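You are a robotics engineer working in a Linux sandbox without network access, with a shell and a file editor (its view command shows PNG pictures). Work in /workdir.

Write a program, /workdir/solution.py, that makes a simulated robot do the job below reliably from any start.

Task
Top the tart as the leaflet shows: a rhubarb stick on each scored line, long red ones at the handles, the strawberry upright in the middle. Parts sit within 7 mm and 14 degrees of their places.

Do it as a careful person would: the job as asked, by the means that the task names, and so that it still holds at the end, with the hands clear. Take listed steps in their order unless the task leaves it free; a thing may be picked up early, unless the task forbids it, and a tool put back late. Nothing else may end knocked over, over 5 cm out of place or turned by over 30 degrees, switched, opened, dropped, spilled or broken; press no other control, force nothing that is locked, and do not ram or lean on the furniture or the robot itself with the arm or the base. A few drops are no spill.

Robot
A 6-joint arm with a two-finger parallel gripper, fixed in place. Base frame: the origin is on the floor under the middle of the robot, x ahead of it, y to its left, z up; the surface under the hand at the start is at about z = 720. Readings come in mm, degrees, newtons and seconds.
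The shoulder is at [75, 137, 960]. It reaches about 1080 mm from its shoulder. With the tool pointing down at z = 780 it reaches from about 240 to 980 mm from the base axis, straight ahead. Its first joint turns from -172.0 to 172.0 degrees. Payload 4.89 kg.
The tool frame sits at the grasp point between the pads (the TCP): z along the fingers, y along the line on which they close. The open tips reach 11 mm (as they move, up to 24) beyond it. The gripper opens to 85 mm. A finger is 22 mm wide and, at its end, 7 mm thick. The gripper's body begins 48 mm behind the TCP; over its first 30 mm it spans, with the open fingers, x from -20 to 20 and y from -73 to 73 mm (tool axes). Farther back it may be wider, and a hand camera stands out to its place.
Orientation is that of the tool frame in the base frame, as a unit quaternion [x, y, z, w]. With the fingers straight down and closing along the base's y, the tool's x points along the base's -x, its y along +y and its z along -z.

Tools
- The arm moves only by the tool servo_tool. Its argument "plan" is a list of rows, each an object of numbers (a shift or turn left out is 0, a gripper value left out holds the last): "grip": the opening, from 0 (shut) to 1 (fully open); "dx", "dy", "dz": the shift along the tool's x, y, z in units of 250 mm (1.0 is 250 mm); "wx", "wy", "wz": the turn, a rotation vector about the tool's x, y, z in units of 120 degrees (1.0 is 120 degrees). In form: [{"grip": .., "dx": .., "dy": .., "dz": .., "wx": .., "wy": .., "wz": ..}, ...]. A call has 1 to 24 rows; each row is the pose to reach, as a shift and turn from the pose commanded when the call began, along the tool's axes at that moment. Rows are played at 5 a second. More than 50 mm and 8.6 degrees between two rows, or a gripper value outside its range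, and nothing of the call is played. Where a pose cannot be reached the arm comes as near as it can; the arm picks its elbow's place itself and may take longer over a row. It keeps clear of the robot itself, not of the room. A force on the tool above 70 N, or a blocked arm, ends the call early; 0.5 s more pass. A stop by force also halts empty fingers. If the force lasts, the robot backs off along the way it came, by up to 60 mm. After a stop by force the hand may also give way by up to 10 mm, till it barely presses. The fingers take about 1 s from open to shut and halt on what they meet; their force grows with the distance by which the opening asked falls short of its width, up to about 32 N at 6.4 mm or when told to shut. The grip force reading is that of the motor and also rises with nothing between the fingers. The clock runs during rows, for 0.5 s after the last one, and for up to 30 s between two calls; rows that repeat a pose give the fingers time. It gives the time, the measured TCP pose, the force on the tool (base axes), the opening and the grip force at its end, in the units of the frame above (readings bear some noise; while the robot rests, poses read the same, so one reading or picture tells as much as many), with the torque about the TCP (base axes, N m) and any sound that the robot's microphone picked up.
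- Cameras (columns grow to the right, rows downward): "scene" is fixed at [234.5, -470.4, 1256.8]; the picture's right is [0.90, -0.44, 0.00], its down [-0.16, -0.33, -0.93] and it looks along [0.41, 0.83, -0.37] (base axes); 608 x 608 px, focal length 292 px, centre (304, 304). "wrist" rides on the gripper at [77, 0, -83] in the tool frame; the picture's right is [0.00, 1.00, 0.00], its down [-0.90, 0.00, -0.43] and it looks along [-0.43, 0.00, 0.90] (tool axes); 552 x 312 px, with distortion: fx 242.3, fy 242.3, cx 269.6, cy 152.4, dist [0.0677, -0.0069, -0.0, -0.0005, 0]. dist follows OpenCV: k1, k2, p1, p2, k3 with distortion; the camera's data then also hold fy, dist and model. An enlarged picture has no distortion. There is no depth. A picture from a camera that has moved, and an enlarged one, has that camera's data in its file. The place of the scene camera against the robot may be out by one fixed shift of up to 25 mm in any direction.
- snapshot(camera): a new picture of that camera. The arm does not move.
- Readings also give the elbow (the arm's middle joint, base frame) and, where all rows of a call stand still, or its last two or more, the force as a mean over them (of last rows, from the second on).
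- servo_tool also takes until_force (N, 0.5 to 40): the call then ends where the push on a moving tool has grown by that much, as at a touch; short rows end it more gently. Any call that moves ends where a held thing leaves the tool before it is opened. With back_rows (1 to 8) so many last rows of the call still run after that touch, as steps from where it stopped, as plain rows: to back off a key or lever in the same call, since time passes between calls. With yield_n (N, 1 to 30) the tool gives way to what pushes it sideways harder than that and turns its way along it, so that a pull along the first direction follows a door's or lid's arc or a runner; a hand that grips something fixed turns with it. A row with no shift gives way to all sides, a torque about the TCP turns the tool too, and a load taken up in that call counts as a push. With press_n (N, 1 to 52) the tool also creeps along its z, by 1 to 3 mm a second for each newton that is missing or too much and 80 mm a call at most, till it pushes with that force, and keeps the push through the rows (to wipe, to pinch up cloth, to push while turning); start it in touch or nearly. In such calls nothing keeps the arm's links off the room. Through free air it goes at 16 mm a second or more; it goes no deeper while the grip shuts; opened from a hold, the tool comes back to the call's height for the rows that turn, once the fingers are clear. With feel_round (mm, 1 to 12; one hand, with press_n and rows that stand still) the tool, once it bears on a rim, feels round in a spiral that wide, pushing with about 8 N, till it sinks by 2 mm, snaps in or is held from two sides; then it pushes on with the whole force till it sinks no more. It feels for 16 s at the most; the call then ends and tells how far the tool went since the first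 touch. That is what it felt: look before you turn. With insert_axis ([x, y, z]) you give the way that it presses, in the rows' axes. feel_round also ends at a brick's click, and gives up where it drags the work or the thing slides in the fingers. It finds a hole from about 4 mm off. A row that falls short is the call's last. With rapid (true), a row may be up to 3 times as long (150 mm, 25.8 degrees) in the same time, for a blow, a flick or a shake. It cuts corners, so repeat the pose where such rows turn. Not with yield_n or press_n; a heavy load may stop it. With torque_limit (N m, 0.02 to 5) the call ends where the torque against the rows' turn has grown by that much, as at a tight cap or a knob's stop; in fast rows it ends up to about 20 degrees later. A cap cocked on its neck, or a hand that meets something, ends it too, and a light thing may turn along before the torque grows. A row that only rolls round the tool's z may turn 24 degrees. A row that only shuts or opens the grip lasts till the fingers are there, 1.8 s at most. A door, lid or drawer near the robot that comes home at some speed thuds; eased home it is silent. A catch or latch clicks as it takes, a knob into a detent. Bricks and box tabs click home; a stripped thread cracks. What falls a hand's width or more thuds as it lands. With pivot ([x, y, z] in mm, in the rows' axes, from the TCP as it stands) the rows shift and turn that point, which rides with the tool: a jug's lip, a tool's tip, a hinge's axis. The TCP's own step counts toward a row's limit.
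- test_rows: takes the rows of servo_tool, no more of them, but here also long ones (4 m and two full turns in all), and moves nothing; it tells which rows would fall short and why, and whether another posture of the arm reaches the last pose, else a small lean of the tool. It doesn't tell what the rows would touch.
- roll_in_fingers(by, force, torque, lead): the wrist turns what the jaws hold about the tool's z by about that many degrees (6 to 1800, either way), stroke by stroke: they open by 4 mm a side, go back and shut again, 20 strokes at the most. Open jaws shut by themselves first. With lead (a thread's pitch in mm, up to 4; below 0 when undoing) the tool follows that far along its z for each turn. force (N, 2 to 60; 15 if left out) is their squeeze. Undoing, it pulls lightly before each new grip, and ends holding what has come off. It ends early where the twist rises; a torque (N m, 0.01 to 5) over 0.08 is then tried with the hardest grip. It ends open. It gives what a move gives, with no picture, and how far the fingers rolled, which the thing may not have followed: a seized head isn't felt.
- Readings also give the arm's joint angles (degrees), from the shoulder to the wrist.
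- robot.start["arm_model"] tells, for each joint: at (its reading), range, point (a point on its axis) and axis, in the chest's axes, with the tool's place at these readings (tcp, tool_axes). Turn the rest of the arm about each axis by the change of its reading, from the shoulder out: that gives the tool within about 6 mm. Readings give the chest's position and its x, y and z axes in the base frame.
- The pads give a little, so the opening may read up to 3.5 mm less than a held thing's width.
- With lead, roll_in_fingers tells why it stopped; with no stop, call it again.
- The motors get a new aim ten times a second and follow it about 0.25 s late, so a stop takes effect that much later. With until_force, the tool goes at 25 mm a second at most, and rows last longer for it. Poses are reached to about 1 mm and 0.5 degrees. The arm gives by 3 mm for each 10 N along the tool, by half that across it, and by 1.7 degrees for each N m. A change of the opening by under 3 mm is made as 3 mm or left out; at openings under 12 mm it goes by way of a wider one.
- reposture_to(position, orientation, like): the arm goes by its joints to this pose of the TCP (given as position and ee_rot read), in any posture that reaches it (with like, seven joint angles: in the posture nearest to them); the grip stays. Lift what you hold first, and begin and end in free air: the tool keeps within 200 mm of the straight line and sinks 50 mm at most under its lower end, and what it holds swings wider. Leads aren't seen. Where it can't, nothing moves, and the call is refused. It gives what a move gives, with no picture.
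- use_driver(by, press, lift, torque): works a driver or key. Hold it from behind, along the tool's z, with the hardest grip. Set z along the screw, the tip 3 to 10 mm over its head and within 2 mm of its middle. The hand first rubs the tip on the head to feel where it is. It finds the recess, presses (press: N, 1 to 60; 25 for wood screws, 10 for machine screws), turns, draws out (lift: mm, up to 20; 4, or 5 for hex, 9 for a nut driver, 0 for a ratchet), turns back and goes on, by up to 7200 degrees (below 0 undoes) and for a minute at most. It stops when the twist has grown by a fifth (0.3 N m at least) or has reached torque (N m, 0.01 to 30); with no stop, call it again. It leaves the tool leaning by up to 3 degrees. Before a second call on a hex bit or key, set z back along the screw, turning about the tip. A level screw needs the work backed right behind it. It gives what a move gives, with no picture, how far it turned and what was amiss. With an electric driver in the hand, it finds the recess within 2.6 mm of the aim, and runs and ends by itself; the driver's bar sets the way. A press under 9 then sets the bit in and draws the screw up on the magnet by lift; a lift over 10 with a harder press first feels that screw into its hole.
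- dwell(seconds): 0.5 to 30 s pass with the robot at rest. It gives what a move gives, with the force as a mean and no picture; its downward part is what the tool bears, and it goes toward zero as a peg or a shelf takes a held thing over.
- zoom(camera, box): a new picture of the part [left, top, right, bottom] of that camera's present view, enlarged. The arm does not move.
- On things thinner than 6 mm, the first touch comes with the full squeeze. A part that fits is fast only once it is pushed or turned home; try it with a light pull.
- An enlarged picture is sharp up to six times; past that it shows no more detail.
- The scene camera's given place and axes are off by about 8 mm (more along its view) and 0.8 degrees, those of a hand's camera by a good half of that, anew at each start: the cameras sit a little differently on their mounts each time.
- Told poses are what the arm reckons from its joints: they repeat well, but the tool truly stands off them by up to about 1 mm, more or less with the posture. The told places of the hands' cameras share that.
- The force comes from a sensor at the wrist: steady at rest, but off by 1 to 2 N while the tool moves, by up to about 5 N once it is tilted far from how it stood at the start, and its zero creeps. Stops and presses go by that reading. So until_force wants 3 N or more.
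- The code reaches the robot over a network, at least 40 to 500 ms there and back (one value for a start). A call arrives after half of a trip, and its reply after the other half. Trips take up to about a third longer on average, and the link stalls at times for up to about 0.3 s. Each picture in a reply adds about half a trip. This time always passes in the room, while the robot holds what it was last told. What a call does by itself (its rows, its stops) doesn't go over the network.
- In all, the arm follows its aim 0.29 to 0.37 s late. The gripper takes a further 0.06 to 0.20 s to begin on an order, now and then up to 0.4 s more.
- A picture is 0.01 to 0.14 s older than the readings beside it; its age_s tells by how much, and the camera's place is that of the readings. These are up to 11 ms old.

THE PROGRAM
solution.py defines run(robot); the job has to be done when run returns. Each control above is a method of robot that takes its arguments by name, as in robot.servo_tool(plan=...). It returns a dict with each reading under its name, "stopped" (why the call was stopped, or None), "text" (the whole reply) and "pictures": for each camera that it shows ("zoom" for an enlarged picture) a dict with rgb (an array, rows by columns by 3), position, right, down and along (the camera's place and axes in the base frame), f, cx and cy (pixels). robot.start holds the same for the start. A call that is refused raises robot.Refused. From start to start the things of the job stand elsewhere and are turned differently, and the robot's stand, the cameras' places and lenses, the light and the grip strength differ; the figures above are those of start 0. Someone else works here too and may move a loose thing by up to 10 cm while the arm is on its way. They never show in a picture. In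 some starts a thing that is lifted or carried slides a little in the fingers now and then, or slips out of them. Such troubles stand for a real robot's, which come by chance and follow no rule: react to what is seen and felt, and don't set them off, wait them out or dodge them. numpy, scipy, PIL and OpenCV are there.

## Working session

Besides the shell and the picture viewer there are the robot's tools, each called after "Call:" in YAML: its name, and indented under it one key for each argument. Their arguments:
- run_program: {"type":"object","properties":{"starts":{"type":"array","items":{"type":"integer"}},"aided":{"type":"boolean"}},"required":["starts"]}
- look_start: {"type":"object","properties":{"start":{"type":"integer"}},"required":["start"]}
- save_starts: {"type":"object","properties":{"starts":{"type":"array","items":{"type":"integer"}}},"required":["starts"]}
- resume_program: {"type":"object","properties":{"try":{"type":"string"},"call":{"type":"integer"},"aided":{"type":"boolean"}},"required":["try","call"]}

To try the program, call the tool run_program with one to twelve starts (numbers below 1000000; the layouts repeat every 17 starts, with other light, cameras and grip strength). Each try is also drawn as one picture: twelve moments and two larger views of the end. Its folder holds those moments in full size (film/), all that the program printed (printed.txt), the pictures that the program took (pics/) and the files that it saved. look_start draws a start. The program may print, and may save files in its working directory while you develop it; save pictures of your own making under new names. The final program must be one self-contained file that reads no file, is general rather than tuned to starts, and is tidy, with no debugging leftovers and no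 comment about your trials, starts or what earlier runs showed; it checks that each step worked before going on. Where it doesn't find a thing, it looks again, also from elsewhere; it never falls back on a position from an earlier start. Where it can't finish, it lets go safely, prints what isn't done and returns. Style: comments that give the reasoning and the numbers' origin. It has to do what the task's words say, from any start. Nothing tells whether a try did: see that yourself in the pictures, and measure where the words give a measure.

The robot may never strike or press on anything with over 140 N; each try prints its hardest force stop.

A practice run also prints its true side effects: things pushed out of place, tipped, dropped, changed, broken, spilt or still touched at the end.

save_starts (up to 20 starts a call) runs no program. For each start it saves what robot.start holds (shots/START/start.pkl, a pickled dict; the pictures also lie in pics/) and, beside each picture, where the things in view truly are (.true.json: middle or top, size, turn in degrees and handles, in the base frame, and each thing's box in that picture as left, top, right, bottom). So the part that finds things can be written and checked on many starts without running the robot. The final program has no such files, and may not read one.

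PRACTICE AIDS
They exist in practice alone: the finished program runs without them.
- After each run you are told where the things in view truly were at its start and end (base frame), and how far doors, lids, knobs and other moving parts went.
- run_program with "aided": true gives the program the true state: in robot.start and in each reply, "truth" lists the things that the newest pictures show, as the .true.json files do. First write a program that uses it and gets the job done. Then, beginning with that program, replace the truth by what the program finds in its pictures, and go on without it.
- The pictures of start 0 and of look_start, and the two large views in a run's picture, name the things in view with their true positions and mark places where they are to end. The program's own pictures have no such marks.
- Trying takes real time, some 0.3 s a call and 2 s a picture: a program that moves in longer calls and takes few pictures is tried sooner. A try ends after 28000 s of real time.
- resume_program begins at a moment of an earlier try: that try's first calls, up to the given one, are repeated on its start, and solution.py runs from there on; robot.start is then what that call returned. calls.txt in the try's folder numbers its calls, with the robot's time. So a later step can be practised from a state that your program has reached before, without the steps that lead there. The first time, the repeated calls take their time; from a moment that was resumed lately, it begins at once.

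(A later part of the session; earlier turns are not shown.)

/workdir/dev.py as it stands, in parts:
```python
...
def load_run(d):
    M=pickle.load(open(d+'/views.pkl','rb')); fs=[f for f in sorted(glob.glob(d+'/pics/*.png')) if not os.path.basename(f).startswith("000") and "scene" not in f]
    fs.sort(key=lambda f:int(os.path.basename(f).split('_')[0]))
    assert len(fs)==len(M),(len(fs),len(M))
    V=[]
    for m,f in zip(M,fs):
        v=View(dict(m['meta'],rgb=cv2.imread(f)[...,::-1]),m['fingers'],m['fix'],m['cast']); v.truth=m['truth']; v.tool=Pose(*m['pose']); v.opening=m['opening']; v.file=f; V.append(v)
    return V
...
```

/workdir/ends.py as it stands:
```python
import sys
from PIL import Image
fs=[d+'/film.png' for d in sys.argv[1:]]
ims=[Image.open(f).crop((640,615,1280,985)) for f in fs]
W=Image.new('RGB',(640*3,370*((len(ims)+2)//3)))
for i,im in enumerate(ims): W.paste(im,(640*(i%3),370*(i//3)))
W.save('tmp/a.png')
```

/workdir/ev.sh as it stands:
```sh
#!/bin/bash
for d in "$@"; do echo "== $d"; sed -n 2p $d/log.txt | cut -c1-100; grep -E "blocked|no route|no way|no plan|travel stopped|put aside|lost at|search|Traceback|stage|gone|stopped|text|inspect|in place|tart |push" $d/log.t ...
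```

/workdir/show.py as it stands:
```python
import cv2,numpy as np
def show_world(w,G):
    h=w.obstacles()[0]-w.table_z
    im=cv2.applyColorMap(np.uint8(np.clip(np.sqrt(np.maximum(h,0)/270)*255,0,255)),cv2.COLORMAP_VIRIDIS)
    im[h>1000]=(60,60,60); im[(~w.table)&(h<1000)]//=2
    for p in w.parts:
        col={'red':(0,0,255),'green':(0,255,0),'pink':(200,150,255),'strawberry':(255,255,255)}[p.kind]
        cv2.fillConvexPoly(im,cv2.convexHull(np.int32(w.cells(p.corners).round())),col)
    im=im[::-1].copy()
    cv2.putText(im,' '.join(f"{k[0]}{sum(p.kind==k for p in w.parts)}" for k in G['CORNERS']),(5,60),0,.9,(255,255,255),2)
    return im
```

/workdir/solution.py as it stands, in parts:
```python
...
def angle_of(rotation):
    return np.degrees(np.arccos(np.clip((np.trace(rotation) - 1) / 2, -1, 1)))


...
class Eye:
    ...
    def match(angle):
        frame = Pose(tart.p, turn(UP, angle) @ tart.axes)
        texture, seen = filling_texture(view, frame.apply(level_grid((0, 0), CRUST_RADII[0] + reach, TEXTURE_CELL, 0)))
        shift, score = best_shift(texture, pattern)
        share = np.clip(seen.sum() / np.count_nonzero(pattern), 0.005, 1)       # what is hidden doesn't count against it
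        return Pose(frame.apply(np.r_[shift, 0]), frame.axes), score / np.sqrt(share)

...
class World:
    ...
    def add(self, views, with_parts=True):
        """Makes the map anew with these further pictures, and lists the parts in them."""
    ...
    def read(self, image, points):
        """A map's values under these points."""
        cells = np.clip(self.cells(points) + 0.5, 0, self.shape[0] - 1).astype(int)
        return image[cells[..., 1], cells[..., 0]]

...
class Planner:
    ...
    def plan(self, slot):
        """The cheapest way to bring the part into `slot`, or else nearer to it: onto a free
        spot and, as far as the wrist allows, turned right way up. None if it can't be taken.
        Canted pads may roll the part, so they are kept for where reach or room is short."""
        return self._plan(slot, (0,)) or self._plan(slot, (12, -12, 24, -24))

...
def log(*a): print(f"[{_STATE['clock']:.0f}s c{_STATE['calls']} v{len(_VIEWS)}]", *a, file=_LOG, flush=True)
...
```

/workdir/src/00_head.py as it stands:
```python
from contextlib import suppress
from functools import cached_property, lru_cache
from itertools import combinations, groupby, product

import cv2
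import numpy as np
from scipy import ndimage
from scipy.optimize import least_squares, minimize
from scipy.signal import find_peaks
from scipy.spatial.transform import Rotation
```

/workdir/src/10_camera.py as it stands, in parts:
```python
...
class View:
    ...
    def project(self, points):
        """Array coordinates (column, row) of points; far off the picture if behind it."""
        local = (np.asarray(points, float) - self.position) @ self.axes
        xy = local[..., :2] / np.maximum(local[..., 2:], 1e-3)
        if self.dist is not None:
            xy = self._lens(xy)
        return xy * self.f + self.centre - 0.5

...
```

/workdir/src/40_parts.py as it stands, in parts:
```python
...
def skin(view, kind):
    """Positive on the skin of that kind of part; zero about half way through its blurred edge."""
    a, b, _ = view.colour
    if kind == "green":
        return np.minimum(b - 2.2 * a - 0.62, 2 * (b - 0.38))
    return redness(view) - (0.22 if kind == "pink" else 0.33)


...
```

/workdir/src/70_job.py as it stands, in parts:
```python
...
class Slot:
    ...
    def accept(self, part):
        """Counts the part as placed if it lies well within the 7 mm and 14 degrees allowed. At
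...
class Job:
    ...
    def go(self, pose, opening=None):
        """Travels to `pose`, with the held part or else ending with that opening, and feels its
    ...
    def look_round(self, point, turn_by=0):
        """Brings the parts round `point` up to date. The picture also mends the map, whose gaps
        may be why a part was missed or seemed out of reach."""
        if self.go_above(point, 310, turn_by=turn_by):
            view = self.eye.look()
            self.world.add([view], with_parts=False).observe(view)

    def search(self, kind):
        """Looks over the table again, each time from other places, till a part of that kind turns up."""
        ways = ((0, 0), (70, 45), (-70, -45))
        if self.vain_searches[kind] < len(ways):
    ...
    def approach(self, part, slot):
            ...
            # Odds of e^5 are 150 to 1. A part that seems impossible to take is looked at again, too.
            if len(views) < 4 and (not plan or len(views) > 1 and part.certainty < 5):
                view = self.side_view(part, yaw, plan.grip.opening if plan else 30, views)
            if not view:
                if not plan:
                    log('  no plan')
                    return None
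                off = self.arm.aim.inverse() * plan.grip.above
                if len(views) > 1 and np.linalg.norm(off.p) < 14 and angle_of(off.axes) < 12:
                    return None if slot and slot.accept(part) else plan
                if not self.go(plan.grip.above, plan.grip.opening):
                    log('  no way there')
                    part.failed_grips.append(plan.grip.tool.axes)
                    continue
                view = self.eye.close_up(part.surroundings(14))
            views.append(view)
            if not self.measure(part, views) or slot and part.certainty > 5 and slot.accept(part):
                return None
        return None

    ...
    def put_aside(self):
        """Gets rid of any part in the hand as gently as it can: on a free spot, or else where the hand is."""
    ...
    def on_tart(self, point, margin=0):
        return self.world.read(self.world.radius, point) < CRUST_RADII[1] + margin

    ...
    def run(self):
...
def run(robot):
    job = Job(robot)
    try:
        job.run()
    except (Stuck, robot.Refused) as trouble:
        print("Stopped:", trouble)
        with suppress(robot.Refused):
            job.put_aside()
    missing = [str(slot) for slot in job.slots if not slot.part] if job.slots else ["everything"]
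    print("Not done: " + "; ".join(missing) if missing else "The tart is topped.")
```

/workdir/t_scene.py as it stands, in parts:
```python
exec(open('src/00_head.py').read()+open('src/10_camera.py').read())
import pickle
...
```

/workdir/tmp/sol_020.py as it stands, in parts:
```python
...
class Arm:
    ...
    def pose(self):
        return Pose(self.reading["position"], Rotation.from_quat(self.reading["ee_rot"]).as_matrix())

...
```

```bash
cd /workdir && ./ev.sh runs/033_* && python3 ends.py runs/033_*
```

```text
== runs/033_start18
[65s c30 v15] parts {'strawberry': 1, 'pink': 6, 'red': 6, 'green': 6}
[65s c30 v15] calibrated [1.4 0.4 0.2] [0.02, 0.15, -0.61] 0.21 8 6 tart [530.5 516.3 742.3] 135.1
[394s c169 v59] push False 55.152340507166876 [-4.4, -5.1, 2.2]
[426s c186 v63]   put aside
[436s c190 v63]   lost at [507.9 320.3 795.4] 26.7
[438s c192 v64] inspect
[444s c194 v65]   tart (array([22.2, 21.8,  0. ]), np.float64(0.5))
[444s c194 v65]   tart moved
[752s c332 v111]   plan stage 11.0 w 50 62 lean 30 in hand [ 4.  -0.  17.9] goal [358.5 504.3 728.3] y60 p0 r0
[799s c354 v116] inspect
[803s c356 v117]   tart (array([-0.2, -0.5,  0. ]), np.float64(0.0))
== runs/033_start51
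[82s c35 v15] calibrated [1.1 0.3 1.4] [-0.05, 0.13, -0.27] 0.12 8 6 tart [530.7 445.6 741.9] 135.1
[4s c3 v1]   text: ot's body; short by 7.0 mm and 0.0 degrees) | joints allow a turn about the tool's z of: [90.0, -250.0] | chest position: [-0.1, 0.
[82s c35 v15] calibrated [1.1 0.3 1.4] [-0.05, 0.13, -0.27] 0.12 8 6 tart [530.7 445.6 741.9] 135.1
[379s c157 v51] push False 53.31097715409655 [-4.4, -3.9, 1.5]
[420s c176 v56]   put aside
[430s c180 v56]   lost at [495.1 251.  796.1] 26.2
[433s c182 v57] inspect
[440s c184 v58]   tart (array([21. , 19.2,  0. ]), np.float64(1.25))
[440s c184 v58]   tart moved
[562s c231 v75]   plan stage 20.3 w 50 62 lean 30 in hand [ 0.   0.  22.9] goal [410.7 325.6 729. ] y150 p0 r-102
[591s c243 v78]   plan stage 16.0 w 50 62 lean 0 in hand [-0.   0.  15.1] goal [356.7 435.6 729. ] y150 p0 r-102
[617s c255 v81]   plan stage 13.8 w 50 62 lean 10 in hand [-4.  -0.  17.9] goal [410.7 325.6 731.2] y-120 p0 r-30
[804s c328 v102]   plan stage 12.0 w 50 62 lean 20 in hand [-4.   0.  20.4] goal [356.7 435.6 727.9] y90 p0 r0
[880s c356 v109]   plan stage 11.7 w 19 31 lean 31 in hand [ 8.   0.  20.6] goal [522.7 269.6 727.9] y-30 p0 r0
[979s c392 v118] inspect
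[985s c394 v119]   tart (array([0.1, 0.2, 0. ]), np.float64(0.0))
[995s c401 v125]   tart (array([0.1, 0.2, 0. ]), np.float64(0.25))
== runs/033_start53
[73s c34 v15] calibrated [-2.5  4.8  4. ] [0.11, 0.11, 0.08] 0.16 8 6 tart [530.2 446.4 742.5] 134.9
[3s c3 v1]   text: 's body; short by 11.0 mm and 0.0 degrees) | joints allow a turn about the tool's z of: [100.0, -250.0] | chest position: [-0.0, 0.
[73s c34 v15] calibrated [-2.5  4.8  4. ] [0.11, 0.11, 0.08] 0.16 8 6 tart [530.2 446.4 742.5] 134.9
[200s c90 v32]   plan stage 10.0 w 32 44 lean 20 in hand [-0.  -0.  20.4] goal [398.2 624.4 736.5] y-30 p0 r0
[412s c182 v57] push False 55.42931133926443 [-4.6, -5.1, 1.5]
[497s c217 v70]   put aside
[507s c221 v70]   lost at [336.2 411.3 795.1] 26.9
[509s c223 v71] inspect
[517s c225 v72]   tart (array([22.1, 21.8,  0. ]), np.float64(0.75))
[517s c225 v72]   tart moved
[539s c232 v77] inspect
[541s c234 v78]   tart (array([-0.1,  0.1,  0. ]), np.float64(0.0))
[553s c240 v82] inspect
[556s c242 v83]   tart (array([-0.,  0.,  0.]), np.float64(0.0))
[569s c248 v87] inspect
[572s c250 v88]   tart (array([0.1, 0.2, 0. ]), np.float64(0.0))
[716s c312 v111] search red
[778s c326 v118] search red
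[1021s c404 v147]   plan stage 9.6 w 50 62 lean 10 in hand [-4.   0.  17.9] goal [516.2 274.4 728.5] y30 p0 r0
[1158s c460 v163] inspect
[1162s c462 v164]   tart (array([-0.1,  0.2,  0. ]), np.float64(0.0))
[1170s c469 v170]   tart (array([ 0.2, -0.1,  0. ]), np.float64(0.0))
```

View /workdir/tmp/a.png

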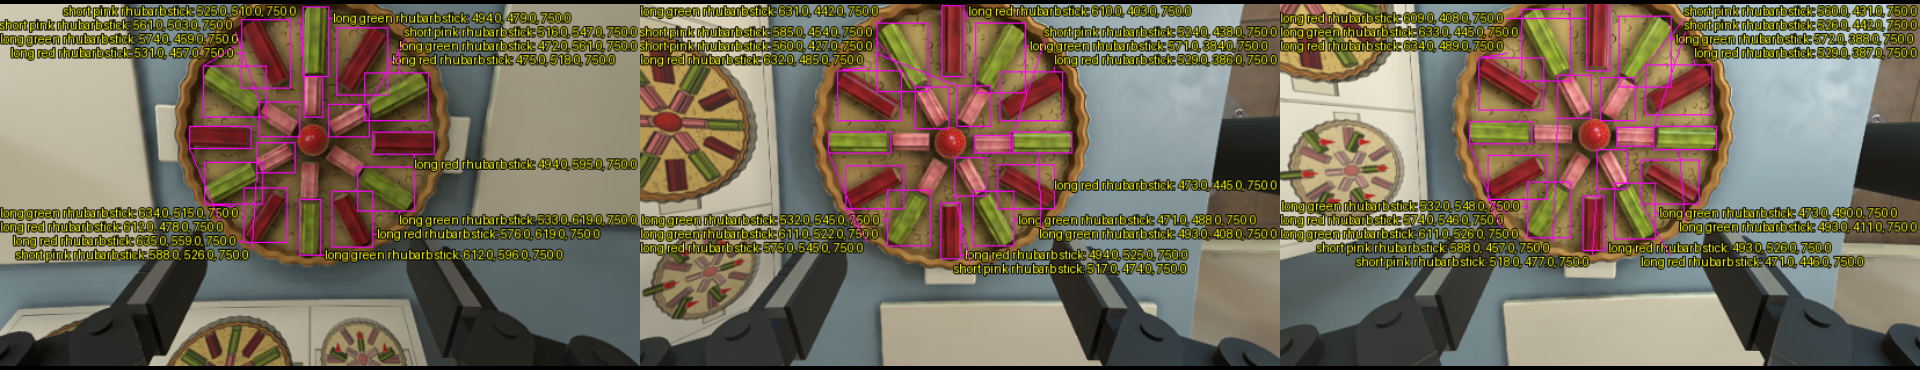

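```bash
cd /workdir && awk '/push False/,/search red/' runs/033_start53/log.txt | cut -c1-190 | head -120; grep -A22 "search red" runs/033_start53/log.txt | tail -30 | cut -c1-190
```

```text
[412s c182 v57] push False 55.42931133926443 [-4.6, -5.1, 1.5]
[416s c183 v57] slot red 120 try 1 part red [526.4 220.2 728.5] 0.82
[419s c185 v58]   fit red 1 0.47 [524.  223.  736.5] y11 p-0 r-0 | TRUE d[ 1.  -2.  -4.5] dyaw 5 tilt 32 cert 7.7 cover [0.86]
[422s c187 v59]   fit red 2 0.83 [525.  221.5 731.2] y-164 p-1 r36 | TRUE d[ 0.  -0.5  0.8] dyaw 0 tilt 32 cert 19.6 cover [0.98, 0.93]
[428s c189 v60]   fit red 3 0.83 [525.  221.3 731.2] y-164 p-1 r33 | TRUE d[-0.  -0.3  0.8] dyaw 0 tilt 32 cert 26.4 cover [0.98, 0.94, 0.99]
[433s c191 v61]   fit red 4 0.82 [525.  221.3 731.4] y-164 p-1 r36 | TRUE d[-0.  -0.3  0.6] dyaw 0 tilt 32 cert 33.7 cover [0.97, 0.92, 0.98, 0.81]
[439s c193 v62]   fit red 5 0.83 [525.  221.3 731.5] y-164 p-1 r33 | TRUE d[ 0.  -0.3  0.5] dyaw 0 tilt 32 cert 37.6 cover [0.97, 0.94, 0.98, 0.82, 0.99]
[445s c195 v63]   fit red 6 0.82 [525.  221.4 731.5] y-164 p-1 r36 | TRUE d[ 0.  -0.4  0.5] dyaw 0 tilt 32 cert 42.9 cover [0.97, 0.93, 0.98, 0.81, 0.99, 0.82]
[451s c197 v64]   fit red 7 0.84 [525.  221.3 731.6] y-164 p-1 r33 | TRUE d[ 0.  -0.3  0.4] dyaw 0 tilt 32 cert 51.6 cover [0.97, 0.93, 0.98, 0.82, 0.99, 0.82, 1.0]
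[457s c199 v65]   fit red 8 0.82 [524.9 221.4 731.6] y-164 p-1 r36 | TRUE d[ 0.1 -0.4  0.4] dyaw 0 tilt 32 cert 56.3 cover [0.97, 0.93, 0.98, 0.82, 0.99, 0.82, 0.99, 0.82]
[464s c201 v66] slot red 120 try 2 part red [688.6 225.  736.5] 0.82
[471s c203 v67]   fit red 1 0.88 [688.  224.9 736.5] y40 p-0 r-0 | TRUE d[-0.  -0.9 -0.5] dyaw 0 tilt 0 cert 12.6 cover [0.94]
[474s c205 v68]   fit red 2 0.81 [688.1 224.6 736.5] y40 p0 r-0 | TRUE d[-0.1 -0.6 -0.5] dyaw -0 tilt 0 cert 20.2 cover [0.93, 0.88]
[474s c205 v68]   plan final 0.1 w 19 31 lean 0 in hand [ 0.   0.  18.4] goal [508.7 366.8 750.5] y75 p0 r0
[480s c207 v68]   gripped 17.9 21.7 width 18.6 [-0.5, 0.0, 0.9] off [-0.4 -0.4  0.2]
[484s c210 v69]   in hand 0.38 [1.2 0.1 0.1] [ 0.   0.1 -0. ] | TRUE d[1.2 0.3 0.5] dyaw 0 tilt 0
[489s c212 v69]   touch [-0.2 -1.  11. ]
[490s c214 v70]   in hand 0.39 [-0.1  0.1  0. ] [ 0.  0. -0.] | TRUE d[0.4 0.8 0.4] dyaw -0 tilt 0
[495s c216 v70]   touch [-0.1 -1.6 10.9]
[497s c217 v70]   put aside
[507s c221 v70]   lost at [336.2 411.3 795.1] 26.9
[509s c223 v71] inspect
[517s c225 v72]   tart (array([22.1, 21.8,  0. ]), np.float64(0.75))
[517s c225 v72]   tart moved
[517s c226 v73]   check pink 90 0.76 off [1.1 0.2] | TRUE d[-0.2 -1.4 -0.5] dyaw -0 tilt 0
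[517s c226 v73]   check pink 30 0.81 off [1.4 1.1] | TRUE d[-0.1 -1.3 -0.5] dyaw -1 tilt 0
[517s c226 v73]   check red 60 0.84 off [1.4 0.9] | TRUE d[ 0.  -1.6 -0.5] dyaw -0 tilt 0
[517s c226 v73]   check pink 150 0.75 off [1.1 0. ] | TRUE d[-0.3 -1.1 -0.5] dyaw -0 tilt 0
[517s c227 v74]   check pink 330 0.89 off [1.9 0.4] | TRUE ?
[517s c227 v74]   check red 0 0.84 off [1.7 0.5] | TRUE d[-0.1 -1.3 -0.5] dyaw 0 tilt 0
[517s c227 v74]   check pink 270 0.85 off [0.9 0.7] | TRUE ?
[517s c228 v75]   check pink 210 0.91 off [0.2 0.3] | TRUE d[ 0.2 -0.9 -0.5] dyaw 1 tilt 0
[517s c228 v75]   check strawberry 0 0.88 off [0.7 0. ] 
[517s c228 v75] slot red 120 try 3 part strawberry [456.9 446.6 757.1] 0.49
[534s c230 v76]   fit strawberry 1 0.32 [453.2 456.8 766.9] y-169 p0 r115  cert inf cover [0.62]
[539s c232 v77]   fit strawberry 2 0.16 [452.7 456.6 767.8] y-169 p3 r114  cert inf cover [0.62, 0.13]
[539s c232 v77] inspect
[541s c234 v78]   tart (array([-0.1,  0.1,  0. ]), np.float64(0.0))
[541s c235 v79]   check pink 330 0.82 off [1.8 0.6] | TRUE ?
[541s c235 v79]   check strawberry 0 0.82 off [0.6 0. ] 
[541s c235 v79]   check pink 90 0.89 off [0.9 0.3] | TRUE d[ 0.1 -1.3 -0.5] dyaw -0 tilt 0
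[541s c235 v79]   check pink 210 0.84 off [0.3 0. ] | TRUE d[ 0.2 -1.4 -0.5] dyaw 1 tilt 0
[541s c235 v79]   check pink 30 0.84 off [1.3 1.3] | TRUE d[-0.  -1.5 -0.5] dyaw -1 tilt 0
[541s c235 v79]   check red 60 0.82 off [1.2 0.8] | TRUE d[-0.1 -1.8 -0.5] dyaw 0 tilt 0
[541s c235 v79]   check pink 150 0.86 off [1.4 0.5] | TRUE d[ 0.  -1.3 -0.5] dyaw -1 tilt 0
[541s c235 v79]   check red 0 0.79 off [2.  0.6] | TRUE d[ 0.2 -1.2 -0.5] dyaw 0 tilt 0
[541s c236 v80]   check pink 270 0.88 off [0.8 0.8] | TRUE ?
[541s c236 v80] slot red 120 try 4 part strawberry [456.9 446.6 757.1] 0.49
[549s c238 v81]   fit strawberry 1 0.32 [452.9 456.8 766.9] y-169 p0 r115  cert inf cover [0.63]
[553s c240 v82]   fit strawberry 2 0.11 [451.9 454.4 769. ] y12 p-0 r0  cert inf cover [0.58, 0.15]
[553s c240 v82] inspect
[556s c242 v83]   tart (array([-0.,  0.,  0.]), np.float64(0.0))
[556s c243 v84]   check pink 330 0.81 off [1.6 0.3] | TRUE ?
[556s c243 v84]   check strawberry 0 0.87 off [0.7 0. ] 
[556s c243 v84]   check pink 90 0.89 off [0.8 0.4] | TRUE d[-0.1 -1.2 -0.5] dyaw -0 tilt 0
[556s c243 v84]   check pink 210 0.85 off [0.2 0.1] | TRUE d[ 0.  -1.3 -0.5] dyaw 1 tilt 0
[556s c243 v84]   check pink 30 0.86 off [1.5 1. ] | TRUE d[-0.2 -1.3 -0.5] dyaw -1 tilt 0
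[556s c243 v84]   check red 60 0.84 off [1.2 0.9] | TRUE d[-0.1 -1.7 -0.5] dyaw 0 tilt 0
[556s c243 v84]   check pink 150 0.87 off [1.3 0.6] | TRUE d[-0.1 -1.2 -0.5] dyaw -1 tilt 0
[556s c243 v84]   check red 0 0.81 off [1.9 0.4] | TRUE d[ 0.  -1.1 -0.5] dyaw 0 tilt 0
[556s c244 v85]   check pink 270 0.88 off [0.8 0.8] | TRUE ?
[556s c244 v85] slot red 120 try 5 part strawberry [456.9 446.6 757.1] 0.49
[564s c246 v86]   fit strawberry 1 0.29 [453.9 454.2 766.9] y-39 p0 r115  cert inf cover [0.65]
[569s c248 v87]   fit strawberry 2 0.1 [452.6 454.9 769. ] y-10 p-0 r0  cert inf cover [0.59, 0.14]
[569s c248 v87] inspect
[572s c250 v88]   tart (array([0.1, 0.2, 0. ]), np.float64(0.0))
[572s c251 v89]   check pink 330 0.8 off [1.6 0.4] | TRUE ?
[572s c251 v89]   check strawberry 0 0.84 off [0.5 0. ] 
[572s c251 v89]   check pink 90 0.87 off [1.1 0.2] | TRUE d[-0.1 -1.4 -0.5] dyaw -0 tilt 0
[572s c251 v89]   check pink 210 0.85 off [0.5 0. ] | TRUE d[-0.1 -1.5 -0.5] dyaw 1 tilt 0
[572s c251 v89]   check pink 30 0.82 off [1.6 1.3] | TRUE d[-0.3 -1.6 -0.5] dyaw -1 tilt 0
[572s c251 v89]   check red 60 0.81 off [1.1 0.8] | TRUE d[-0.2 -1.9 -0.5] dyaw 0 tilt 0
[572s c251 v89]   check pink 150 0.88 off [1.2 0.6] | TRUE d[-0.2 -1.4 -0.5] dyaw -1 tilt 0
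[572s c251 v89]   check red 0 0.82 off [1.8 0.4] | TRUE d[-0.  -1.4 -0.5] dyaw 0 tilt 0
[572s c252 v90]   check pink 270 0.89 off [0.6 0.8] | TRUE ?
[572s c252 v90] slot red 120 try 6 part red [336.5 413.6 728.5] 0.87
[578s c254 v91]   fit red 1 0.91 [336.5 413.6 728.5] y75 p-0 r0 | TRUE d[-0.5 -1.6 -0.5] dyaw 0 tilt 0 cert 7.3 cover [0.96]
[581s c256 v92]   fit red 2 0.79 [336.6 413.2 728.5] y75 p-0 r0 | TRUE d[-0.6 -1.2 -0.5] dyaw 0 tilt 0 cert 19.4 cover [0.95, 0.9]
[581s c256 v92]   plan final 0.0 w 19 31 lean 0 in hand [ 0.   0.  18.4] goal [529.7 388.8 750.5] y74 p0 r0
[587s c258 v92]   gripped 17.9 19.8 width 18.6 [-0.9, 0.0, 0.8] off [-0.5 -0.8 -0.5]
[592s c261 v93]   in hand 0.28 [1.3 0.  0. ] [ 0. -0.  0.] | TRUE d[2.1 0.3 0.3] dyaw -0 tilt 0
[597s c262 v93]   touch [-0.3 -1.2 -0.4]
[600s c265 v94]   check red 120 0.82 off [1.1 0.1] | TRUE d[-0.  -1.  -0.5] dyaw -0 tilt 0
[600s c265 v94] slot red 180 try 1 part red [661.1 117.4 736.5] 0.86
[604s c267 v95]   fit red 1 0.84 [661.3 117.5 736.5] y53 p0 r-0 | TRUE d[-0.3 -0.5 -0.5] dyaw 0 tilt 0 cert 13.7 cover [0.93]
[608s c268 v95]   cramped 12
[611s c270 v96]   fit red 2 0.76 [661.5 117.3 736.5] y53 p-0 r-0 | TRUE d[-0.5 -0.3 -0.5] dyaw -0 tilt 0 cert 28.4 cover [0.94, 0.79]
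[611s c270 v96]   plan final 4.3 w 19 31 lean 30 in hand [ 0.   0.  22.7] goal [609.7 409.  750.5] y134 p0 r0
[618s c272 v96]   gripped 17.9 20.3 width 18.6 [-1.1, 0.7, 1.2] off [-0.9 -0.8 -0.7]
[619s c273 v96]   cramped 12
[627s c276 v97]   in hand 0.31 [ 0.2  0.1 -0. ] [-0.  -0.3 -0. ] | TRUE d[ 0.2  1.5 -0.4] dyaw -0 tilt 0
[633s c277 v97]   touch [ 0.6 -1.4 -1.1]
[636s c280 v98]   check red 180 0.76 off [0.1 0.4] | TRUE d[-0.6 -0.9 -0.5] dyaw -1 tilt 0
[636s c280 v98] slot red 240 try 1 part red [382.5 753.1 736.5] 0.88
[642s c282 v99]   fit red 1 0.94 [382.1 752.7 736.5] y-130 p-0 r0 | TRUE d[-0.1 -1.7 -0.5] dyaw 1 tilt 0 cert 7.9 cover [0.96]
[645s c283 v99]   cramped 12
[648s c285 v100]   fit red 2 0.88 [382.  752.6 736.5] y-130 p-0 r0 | TRUE d[ 0.  -1.6 -0.5] dyaw 1 tilt 0 cert 15.6 cover [0.97, 0.9]
[648s c285 v100]   plan final 1.3 w 19 31 lean 0 in hand [ 0.  -0.  18.4] goal [632.3 488.3 750.5] y-166 p0 r0
[655s c287 v100]   gripped 17.9 22.0 width 18.6 [-0.5, -0.5, 0.5] off [-0.4 -0.7  0.8]
[660s c290 v101]   in hand 0.6 [1.7 0.  0. ] [ 0. -0. -0.] | TRUE d[0.2 0.1 1.3] dyaw 0 tilt 0
[665s c291 v101]   touch [-0.3  0.3  0.5]
[669s c294 v102]   check red 240 0.82 off [1.5 0.2] | TRUE d[ 1.  -0.6 -0.5] dyaw 1 tilt 0
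[669s c294 v102] slot red 300 try 1 part red [527.8 218.9 728.5] 0.84
[673s c296 v103]   fit red 1 0.43 [524.2 222.8 736.5] y12 p-0 r-0 | TRUE d[ 0.8 -1.8 -4.5] dyaw 4 tilt 32 cert 4.2 cover [0.87]
[676s c298 v104]   fit red 2 0.83 [524.9 221.5 731.2] y-164 p-1 r33 | TRUE d[ 0.1 -0.5  0.8] dyaw 0 tilt 32 cert 18.5 cover [0.98, 0.93]
[680s c300 v105]   fit red 3 0.8 [524.9 221.5 731.4] y-164 p-1 r36 | TRUE d[ 0.1 -0.5  0.6] dyaw 0 tilt 32 cert 28.6 cover [0.98, 0.92, 0.81]
[686s c302 v106]   fit red 4 0.82 [525.  221.4 731.2] y-164 p-1 r33 | TRUE d[-0.  -0.4  0.8] dyaw 0 tilt 32 cert 31.8 cover [0.99, 0.93, 0.81, 0.99]
[691s c304 v107]   fit red 5 0.81 [525.  221.4 731.2] y-164 p-1 r36 | TRUE d[-0.  -0.4  0.8] dyaw 0 tilt 32 cert 40.9 cover [0.99, 0.93, 0.82, 0.99, 0.82]
[697s c306 v108]   fit red 6 0.83 [525.  221.3 731.4] y-164 p-1 r33 | TRUE d[ 0.  -0.3  0.6] dyaw 0 tilt 32 cert 46.0 cover [0.99, 0.93, 0.82, 0.99, 0.82, 1.0]
[704s c308 v109]   fit red 7 0.81 [525.  221.4 731.4] y-164 p-1 r36 | TRUE d[ 0.  -0.4  0.6] dyaw 0 tilt 32 cert 51.8 cover [0.98, 0.93, 0.81, 0.99, 0.82, 0.99, 0.81]
[710s c310 v110]   fit red 8 0.83 [525.  221.3 731.4] y-164 p-1 r33 | TRUE d[ 0.  -0.3  0.6] dyaw 0 tilt 32 cert 55.4 cover [0.98, 0.93, 0.82, 0.99, 0.82, 0.99, 0.81, 0.99]
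[716s c312 v111] search red
[716s c312 v111] search red
[778s c326 v118] search red
[859s c340 v125] slot red 300 try 4 part red [526.  218.8 728.5] 0.69
[875s c342 v126]   fit red 1 0.83 [524.8 222.2 732.1] y-164 p0 r36 | TRUE d[ 0.2 -1.2 -0.1] dyaw 0 tilt 32 cert 5.2 cover [0.98]
[879s c344 v127]   fit red 2 0.76 [525.1 221.4 731.1] y-164 p-1 r36 | TRUE d[-0.1 -0.4  0.9] dyaw -0 tilt 32 cert 17.6 cover [0.98, 0.81]
[885s c346 v128]   fit red 3 0.81 [525.1 221.3 731.2] y-164 p-1 r33 | TRUE d[-0.1 -0.3  0.8] dyaw 0 tilt 32 cert 23.4 cover [0.97, 0.82, 0.99]
[890s c348 v129]   fit red 4 0.79 [525.1 221.2 731. ] y-164 p-1 r36 | TRUE d[-0.1 -0.2  1. ] dyaw 0 tilt 32 cert 30.7 cover [0.97, 0.82, 0.99, 0.81]
[897s c350 v130]   fit red 5 0.82 [525.1 221.2 731.1] y-164 p-1 r33 | TRUE d[-0.1 -0.2  0.9] dyaw 0 tilt 32 cert 32.3 cover [0.97, 0.82, 0.99, 0.81, 1.0]
[904s c352 v131]   fit red 6 0.81 [525.1 221.2 731.2] y-164 p-1 r33 | TRUE d[-0.1 -0.2  0.8] dyaw 0 tilt 32 cert 42.3 cover [0.97, 0.82, 0.99, 0.81, 1.0, 0.82]
[904s c352 v131]   plan final 5.5 w 19 26 lean 43 in hand [16.   0.  22.7] goal [574.8 547.5 750.5] y-106 p0 r0
[911s c354 v131]   gripped 17.2 14.8 width 18.6 [-0.2, -0.6, 3.2] off [ 0.5 -0.  -0.5]
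[918s c357 v132]   in hand 0.44 [ 1.2 -0.  -0. ] [-0.  -0.2 -0. ] | TRUE d[ 2.   0.3 -1.1] dyaw 1 tilt 2
[924s c358 v132]   touch [-0.5 -2.2 -1.3]
[927s c361 v133]   check red 300 0.7 off [1.  0.3] | TRUE d[-0.  -1.  -0.5] dyaw 1 tilt 0
[927s c361 v133] slot green 30 try 1 part green [383.1 683.8 736.5] 0.83
[931s c363 v134]   fit green 1 0.89 [381.8 682.8 736.5] y40 p-0 r0 | TRUE d[ 0.2 -0.8 -0.5] dyaw 0 tilt 0 cert 15.3 cover [0.95]
[935s c365 v135]   fit green 2 0.86 [381.8 682.6 736.5] y40 p-0 r-0 | TRUE d[ 0.2 -0.6 -0.5] dyaw 0 tilt 0 cert 33.9 cover [0.95, 0.87]
[935s c365 v135]   plan final 1.2 w 19 31 lean 0 in hand [-8.   0.  20.6] goal [472.9 490.7 750.5] y-16 p0 r0
[943s c367 v135]   gripped 17.9 20.7 width 18.6 [-0.7, -0.2, 1.1] off [-0.5 -0.7 -0.1]
[947s c370 v136]   in hand 0.74 [0.4 0.1 0. ] [0. 0. 0.] | TRUE d[-0.4 -0.8  0.7] dyaw -0 tilt 0
[953s c371 v136]   touch [-0.4 -0.4 -0.1]
[956s c374 v137]   check green 30 0.88 off [0.5 0.1] | TRUE d[ 0.1 -0.3 -0.5] dyaw -0 tilt 0
[956s c374 v137] slot green 90 try 1 part green [621.4 157.9 736.5] 0.8
[960s c376 v138]   fit green 1 0.82 [620.8 157.9 736.5] y41 p-0 r-0 | TRUE d[ 0.2 -0.9 -0.5] dyaw 1 tilt 0 cert 11.0 cover [0.94]
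```

```bash
cd /workdir && cat dev.py && cat > t20.py <<'P'
from dev import *
d='runs/033_start53'
V=load_run(d)
ims=[]
for i in (70,71,77):
    v=V[i]; im=v.rgb.copy()
    m=skin(v,'pink')>0
    im2=im.copy(); im2[m]=(0,255,255)
    p=v.project([456.9,446.6,757.1]); cv2.circle(im2,tuple(int(x) for x in p),12,(255,255,0),1)
    ims.append(np.vstack([im,im2]))
cv2.imwrite('tmp/b.png',np.hstack(ims)[...,::-1])
P
python3 t20.py
```

```text
import glob,json,pickle,time,sys,os
for f in sorted(glob.glob('/workdir/src/[0-8]*.py')): exec(compile(open(f).read(),f,'exec'))
def load(f):
    j=json.load(open(f[:-4]+'.json')); j['rgb']=cv2.imread(f)[...,::-1]; return View(j)
np.set_printoptions(precision=2,suppress=True,linewidth=160)
from show import show_world
def load_run(d):
    M=pickle.load(open(d+'/views.pkl','rb')); fs=[f for f in sorted(glob.glob(d+'/pics/*.png')) if not os.path.basename(f).startswith("000") and "scene" not in f]
    fs.sort(key=lambda f:int(os.path.basename(f).split('_')[0]))
    assert len(fs)==len(M),(len(fs),len(M))
    V=[]
    for m,f in zip(M,fs):
        v=View(dict(m['meta'],rgb=cv2.imread(f)[...,::-1]),m['fingers'],m['fix'],m['cast']); v.truth=m['truth']; v.tool=Pose(*m['pose']); v.opening=m['opening']; v.file=f; V.append(v)
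    return V
def draw(v,kind,pose,col=(0,255,255),im=None):
    im=v.rgb.copy() if im is None else im
    cv2.polylines(im,[np.round(silhouette(v,kind,pose)[1]*16).astype('i4')],True,col,1,cv2.LINE_AA,4); return im
def tile(I,cols,out='tmp/a.png',rgb=True):
    h=max(i.shape[0] for i in I);w=max(i.shape[1] for i in I); M=np.zeros(((len(I)+cols-1)//cols*h,cols*w,3),np.uint8)
    for k,i in enumerate(I): M[k//cols*h:k//cols*h+i.shape[0],k%cols*w:k%cols*w+i.shape[1]]=i
    cv2.imwrite(out,M[...,::-1] if rgb else M)
def desc(p): return f"{p.p.round(1)} yaw {bearing(p.axes[:,0]):.1f} pitch {np.degrees(np.arcsin(p.axes[2,0])):.1f} roll {np.degrees(np.arctan2(p.axes[2,1],p.axes[2,2])):.0f}"
def kind_of(n): return next((k for k in CORNERS if k in n),None)
def things(t): return t['things'] if isinstance(t,dict) else (t or [])
def log(*a): print(*a)
_desc=lambda p: f"{p.p.round(1)} y{bearing(p.axes[:,0]):.0f} p{np.degrees(np.arcsin(np.clip(p.axes[2,0],-1,1))):.0f} r{np.degrees(np.arctan2(p.axes[2,1],p.axes[2,2])):.0f}"
def _distinct(T):
    out = []
    for t in T:
        if all(angle_between(t[2].axes[:, 2], o[2].axes[:, 2]) > 12 for o in out): out.append(t)
    return out
def load_world(d):
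    import gzip
    D=pickle.load(gzip.open(d+'/world.pkl.gz')); w=World.__new__(World); w.__dict__.update(D)
    w.tart=Pose(*D['tart']); w.parts=[Part(k,Pose(p,a),q) for k,p,a,q in D['parts']]; w.grid=level_grid(w.tart.p,MAP_HALF,CELL,w.table_z); return w
```

View /workdir/tmp/b.png

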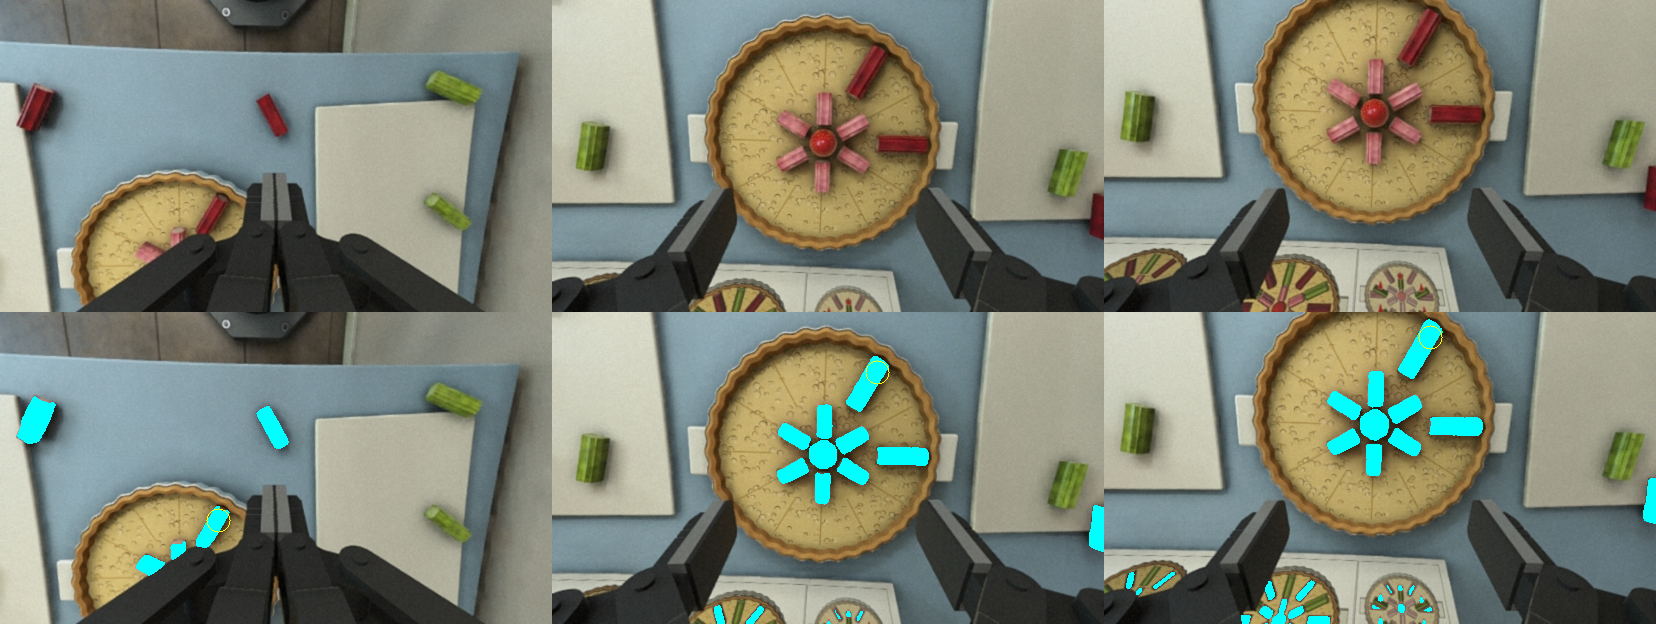

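```bash
cd /workdir && python3 - <<'P'
def sub(f, a, b):
    s = open(f).read(); assert s.count(a) == 1, (f, a, s.count(a)); open(f, 'w').write(s.replace(a, b))
J='src/70_job.py'
sub(J, '''            self.world.add([view], with_parts=False)

    def inspect''', '''            self.world.add([view], with_parts=False)
            # Parts that rode along may have been taken for strays meanwhile.
            self.world.parts = [part for part in self.world.parts if part.placed or not self.on_tart(part.pose.p)]

    def inspect''')
sub(J, '''                if len(views) > 1 and np.linalg.norm(off.p) < 14 and angle_of(off.axes) < 12:
                    return None if slot and slot.accept(part) else plan
                if not self.go(plan.grip.above, plan.grip.opening):
                    log('  no way there')
                    part.failed_grips.append(plan.grip.tool.axes)
                    continue
''', '''                there = len(views) > 1 and np.linalg.norm(off.p) < 14 and angle_of(off.axes) < 12
                if not there and not self.go(plan.grip.above, plan.grip.opening):
                    log('  no way there')
                    part.failed_grips.append(plan.grip.tool.axes)
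                    continue
                # Two grips can be so even that each further look would favour the other.
                if there or len(views) > 4:
                    return None if slot and slot.accept(part) else plan
''')
sub(J, '''    try:
        job.run()
    except (Stuck, robot.Refused) as trouble:
        print("Stopped:", trouble)
        with suppress(robot.Refused):
            job.put_aside()
''', '''    try:
        job.run()
    except Exception as trouble:        # whatever it was, the hand must not be left holding a part
        log(traceback.format_exc())
        print("Stopped:", repr(trouble))
        with suppress(robot.Refused):
            job.put_aside()
''')
s=open('src/00_head.py').read()
open('src/00_head.py','w').write('''"""Tops a tart with eighteen rhubarb sticks and a strawberry, as its leaflet shows.

The hand camera does the measuring. It first maps the table, calibrates itself on the pattern
of the filling, and reads the tart's frame from the scored lines and the handles. Then, slot by
slot, a part is measured from two sides or more, gripped in a way that keeps the hand clear,
turned ribs up by way of a free spot if need be, lowered till it touches, and checked in a
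picture. Whatever slips, is moved or lands badly is looked for and taken again.

Lengths are in mm, angles in degrees and forces in newtons. The sizes of the parts, the dish
and the hand were measured in pictures; all places come from the pictures of the present run.
"""

'''+s)
P
cat > final.py <<'P'
"""final build: the modules without any logging"""
import glob, re, ast
text = '\n\n'.join(open(f).read().strip('\n') + '\n' for f in sorted(glob.glob('src/[0-8]*.py')))
text = ''.join(l for l in text.splitlines(True) if not re.match(r'\s*(log|_keep_world)\(', l))
ast.parse(text)
open('solution.py', 'w').write(text)
P
python3 final.py && wc solution.py && (python3 -m pyflakes solution.py 2>&1 || true) | head; grep -n -E "log\(|_truth|_desc|open\(|pickle|truth" solution.py; awk 'length>125{print FILENAME": "FNR": "length}' solution.py; grep -n -i -E "trial|start [0-9]|earlier run|tried|\brun[s]?\b" solution.py
```

```text
 1838 11810 95135 solution.py
python3.13: No module named pyflakes
53:        """log(R/G), log(G/B) and log brightness. Shade leaves the first two alone and a
55:        logs = np.log(cv2.GaussianBlur(self.rgb.astype(np.float32), (0, 0), 0.7) + 6)
839:        logs = np.log([view.sample(view.rgb[..., channel], points) + 10 for channel in range(3)])
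871:        evidence.append((np.log(1 - chance + chance * met) @ weight).max())
solution.py: 1080: 130
solution.py: 1361: 127
solution.py: 1476: 129
solution.py: 1789: 127
10:and the hand were measured in pictures; all places come from the pictures of the present run.
107:    """Points of a square level grid; rows run along y, columns along x."""
231:        # runs about 12 degrees to the right of the tool.
506:    # All twelve lines run from 57.5 to 107.5 mm; every second one has an inner line, 21 to 53 mm.
517:    trials = []
522:        trials.append((contrast(guess), guess))
523:    score, guess = max(trials, key=lambda trial: trial[0])
524:    if score <= 1.25 * np.median([trial[0] for trial in trials]):
722:            trials = []
730:                    trials.append(Part(kind, pose, score - 0.2 * wrong_shade))
731:            part = max(trials, key=lambda trial: trial.quality, default=None)
746:        runs = [(np.vstack([hull, hull[:1]]), 100, False)]
755:        runs = [(one, 22, True), ([one[-1], other[0]], 28, False), (other, 22, True), ([other[-1], one[0]], 28, False)]
757:    for corners, count, is_end in runs:
831:    """The lines that run along a stick in the picture: their places (mm along `across`, in
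1020:        leaflet all run square to it, so four times their angle is the same for them all."""
1123:        def merit(trial):
1125:            favour, score, pose = trial
1132:        trials = list(flat(upright, part.pose.p, 0.05))
1133:        if max(score for _, score, _ in trials) < 0.88:
1137:                trials += flat(turn(UP, yaw) @ tipped, part.pose.p, favour)
1139:                nearest = max(trials, key=merit)[2]
1140:                trials += [(-0.02, *fit_outline(views, kind, Pose(nearest.p, nearest.axes @ turn(Y_AXIS, pitch)), FREE))
1142:        _, score, pose = max(trials, key=merit)
1150:        trials = list(flat(level, pose.p, 0.05 * (off < 10)))
1153:            trials.append((0, *fit_outline(views, kind, start, (20, 20, 20, 0.03, 40, 40), start.axes)))
1154:        return *max(trials, key=merit)[1:], certainty
1181:    Deep, centred, upright and untried ones cost least."""
1814:    def run(self):
1829:def run(robot):
1832:        job.run()
```

```bash
cd /workdir && python3 - <<'P'
import ast, collections
src=open('solution.py').read(); t=ast.parse(src)
loads=collections.Counter()
for n in ast.walk(t):
    if isinstance(n,ast.Name) and isinstance(n.ctx,ast.Load): loads[n.id]+=1
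    if isinstance(n,ast.Attribute) and isinstance(n.ctx,ast.Load): loads[n.attr]+=1
for n in ast.walk(t):
    if isinstance(n,(ast.FunctionDef,ast.ClassDef)) and not loads[n.name] and not n.name.startswith('__'): print('unused def',n.name)
    if isinstance(n,ast.Attribute) and isinstance(n.ctx,ast.Store) and not loads[n.attr]: print('unused attr',n.attr)
    if isinstance(n,(ast.Import,ast.ImportFrom)):
        for a in n.names:
            if not loads[(a.asname or a.name)]: print('unused import',a.name)
for n in t.body:
    if isinstance(n,ast.Assign):
        for x in ast.walk(n.targets[0]):
            if isinstance(x,ast.Name) and not loads[x.id]: print('unused const',x.id)
for f in ast.walk(t):
    if isinstance(f,ast.FunctionDef):
        l={n.id for n in ast.walk(f) if isinstance(n,ast.Name) and isinstance(n.ctx,ast.Load)}
        s={n.id for n in ast.walk(f) if isinstance(n,ast.Name) and isinstance(n.ctx,ast.Store)}|{a.arg for a in f.args.args}
        u=s-l-{'_','self'}
        if u: print('unused local',f.name,u)
P
awk 'length>120{print FNR": "$0}' solution.py; grep -n "start=" solution.py | head; grep -n "through(" solution.py; grep -n "free_spots(" solution.py
```

```text
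538:         white, seen = np.sum([[view.sample(mask, turned.apply(handles)).sum() for mask in (white_pixels(view), view.clear)]
559:         share = np.clip(seen.sum() / np.count_nonzero(pattern), 0.005, 1)       # what is hidden doesn't count against it
972:         self._fixed_with_margins = [cv2.dilate(self.fixed, disc(mm / CELL)) + up for mm, up in ((0, 2), (10, 8), (24, 20))]
1080:         room, headroom = (CELL * cv2.distanceTransform(mask.astype(np.uint8), cv2.DIST_L2, 5) for mask in (free, self.fixed == 0))
1081:         score = np.where(room > 30, np.minimum(room, 48) + 0.15 * np.minimum(headroom, 160) - 0.03 * self.radius, -np.inf)
1311:         hemmed_in = self.room(start, opening, load) < 2       # the map errs on the tight side, so it may feel its way out
1326:                 if room == 0 and not (hemmed_in and np.linalg.norm(pose.p - start.p) < 55 and pose.p[2] > start.p[2] - 15):
1361:         return "the strawberry" if self.kind == "strawberry" else f"the {self.kind} stick {self.angle} degrees from the handle"
1476:             if centre is not None and self.survey(view, centre, np.vstack([open_air, arm.wrist(arm.pose)[0][0] + ring(100, 0)])):
1774:                    key=lambda part: 200 * part.failures - 300 * part.quality + np.linalg.norm(part.pose.p - slot.pose.p))
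1775:         if part and part.failures and not Planner(self.arm, self.world, part).plan(slot.pose if part in wanted else None):
1789:             empty = [other for other in self.slots if other.kind == part.kind and not other.part and self.on_tart(part.pose.p)]
248:    def through(self, poses, start=None, **steps):
248:    def through(self, poses, start=None, **steps):
280:        return self.play(self.through(poses, **steps), opening)
1455:        path = arm.through([arm.aim.at_height(max(arm.aim.p[2], pose.p[2] - 20)), pose])
1075:    def free_spots(self, without, count=3):
1262:        spots = self.world.free_spots(part)
1707:        for spot in self.world.free_spots(part):
```

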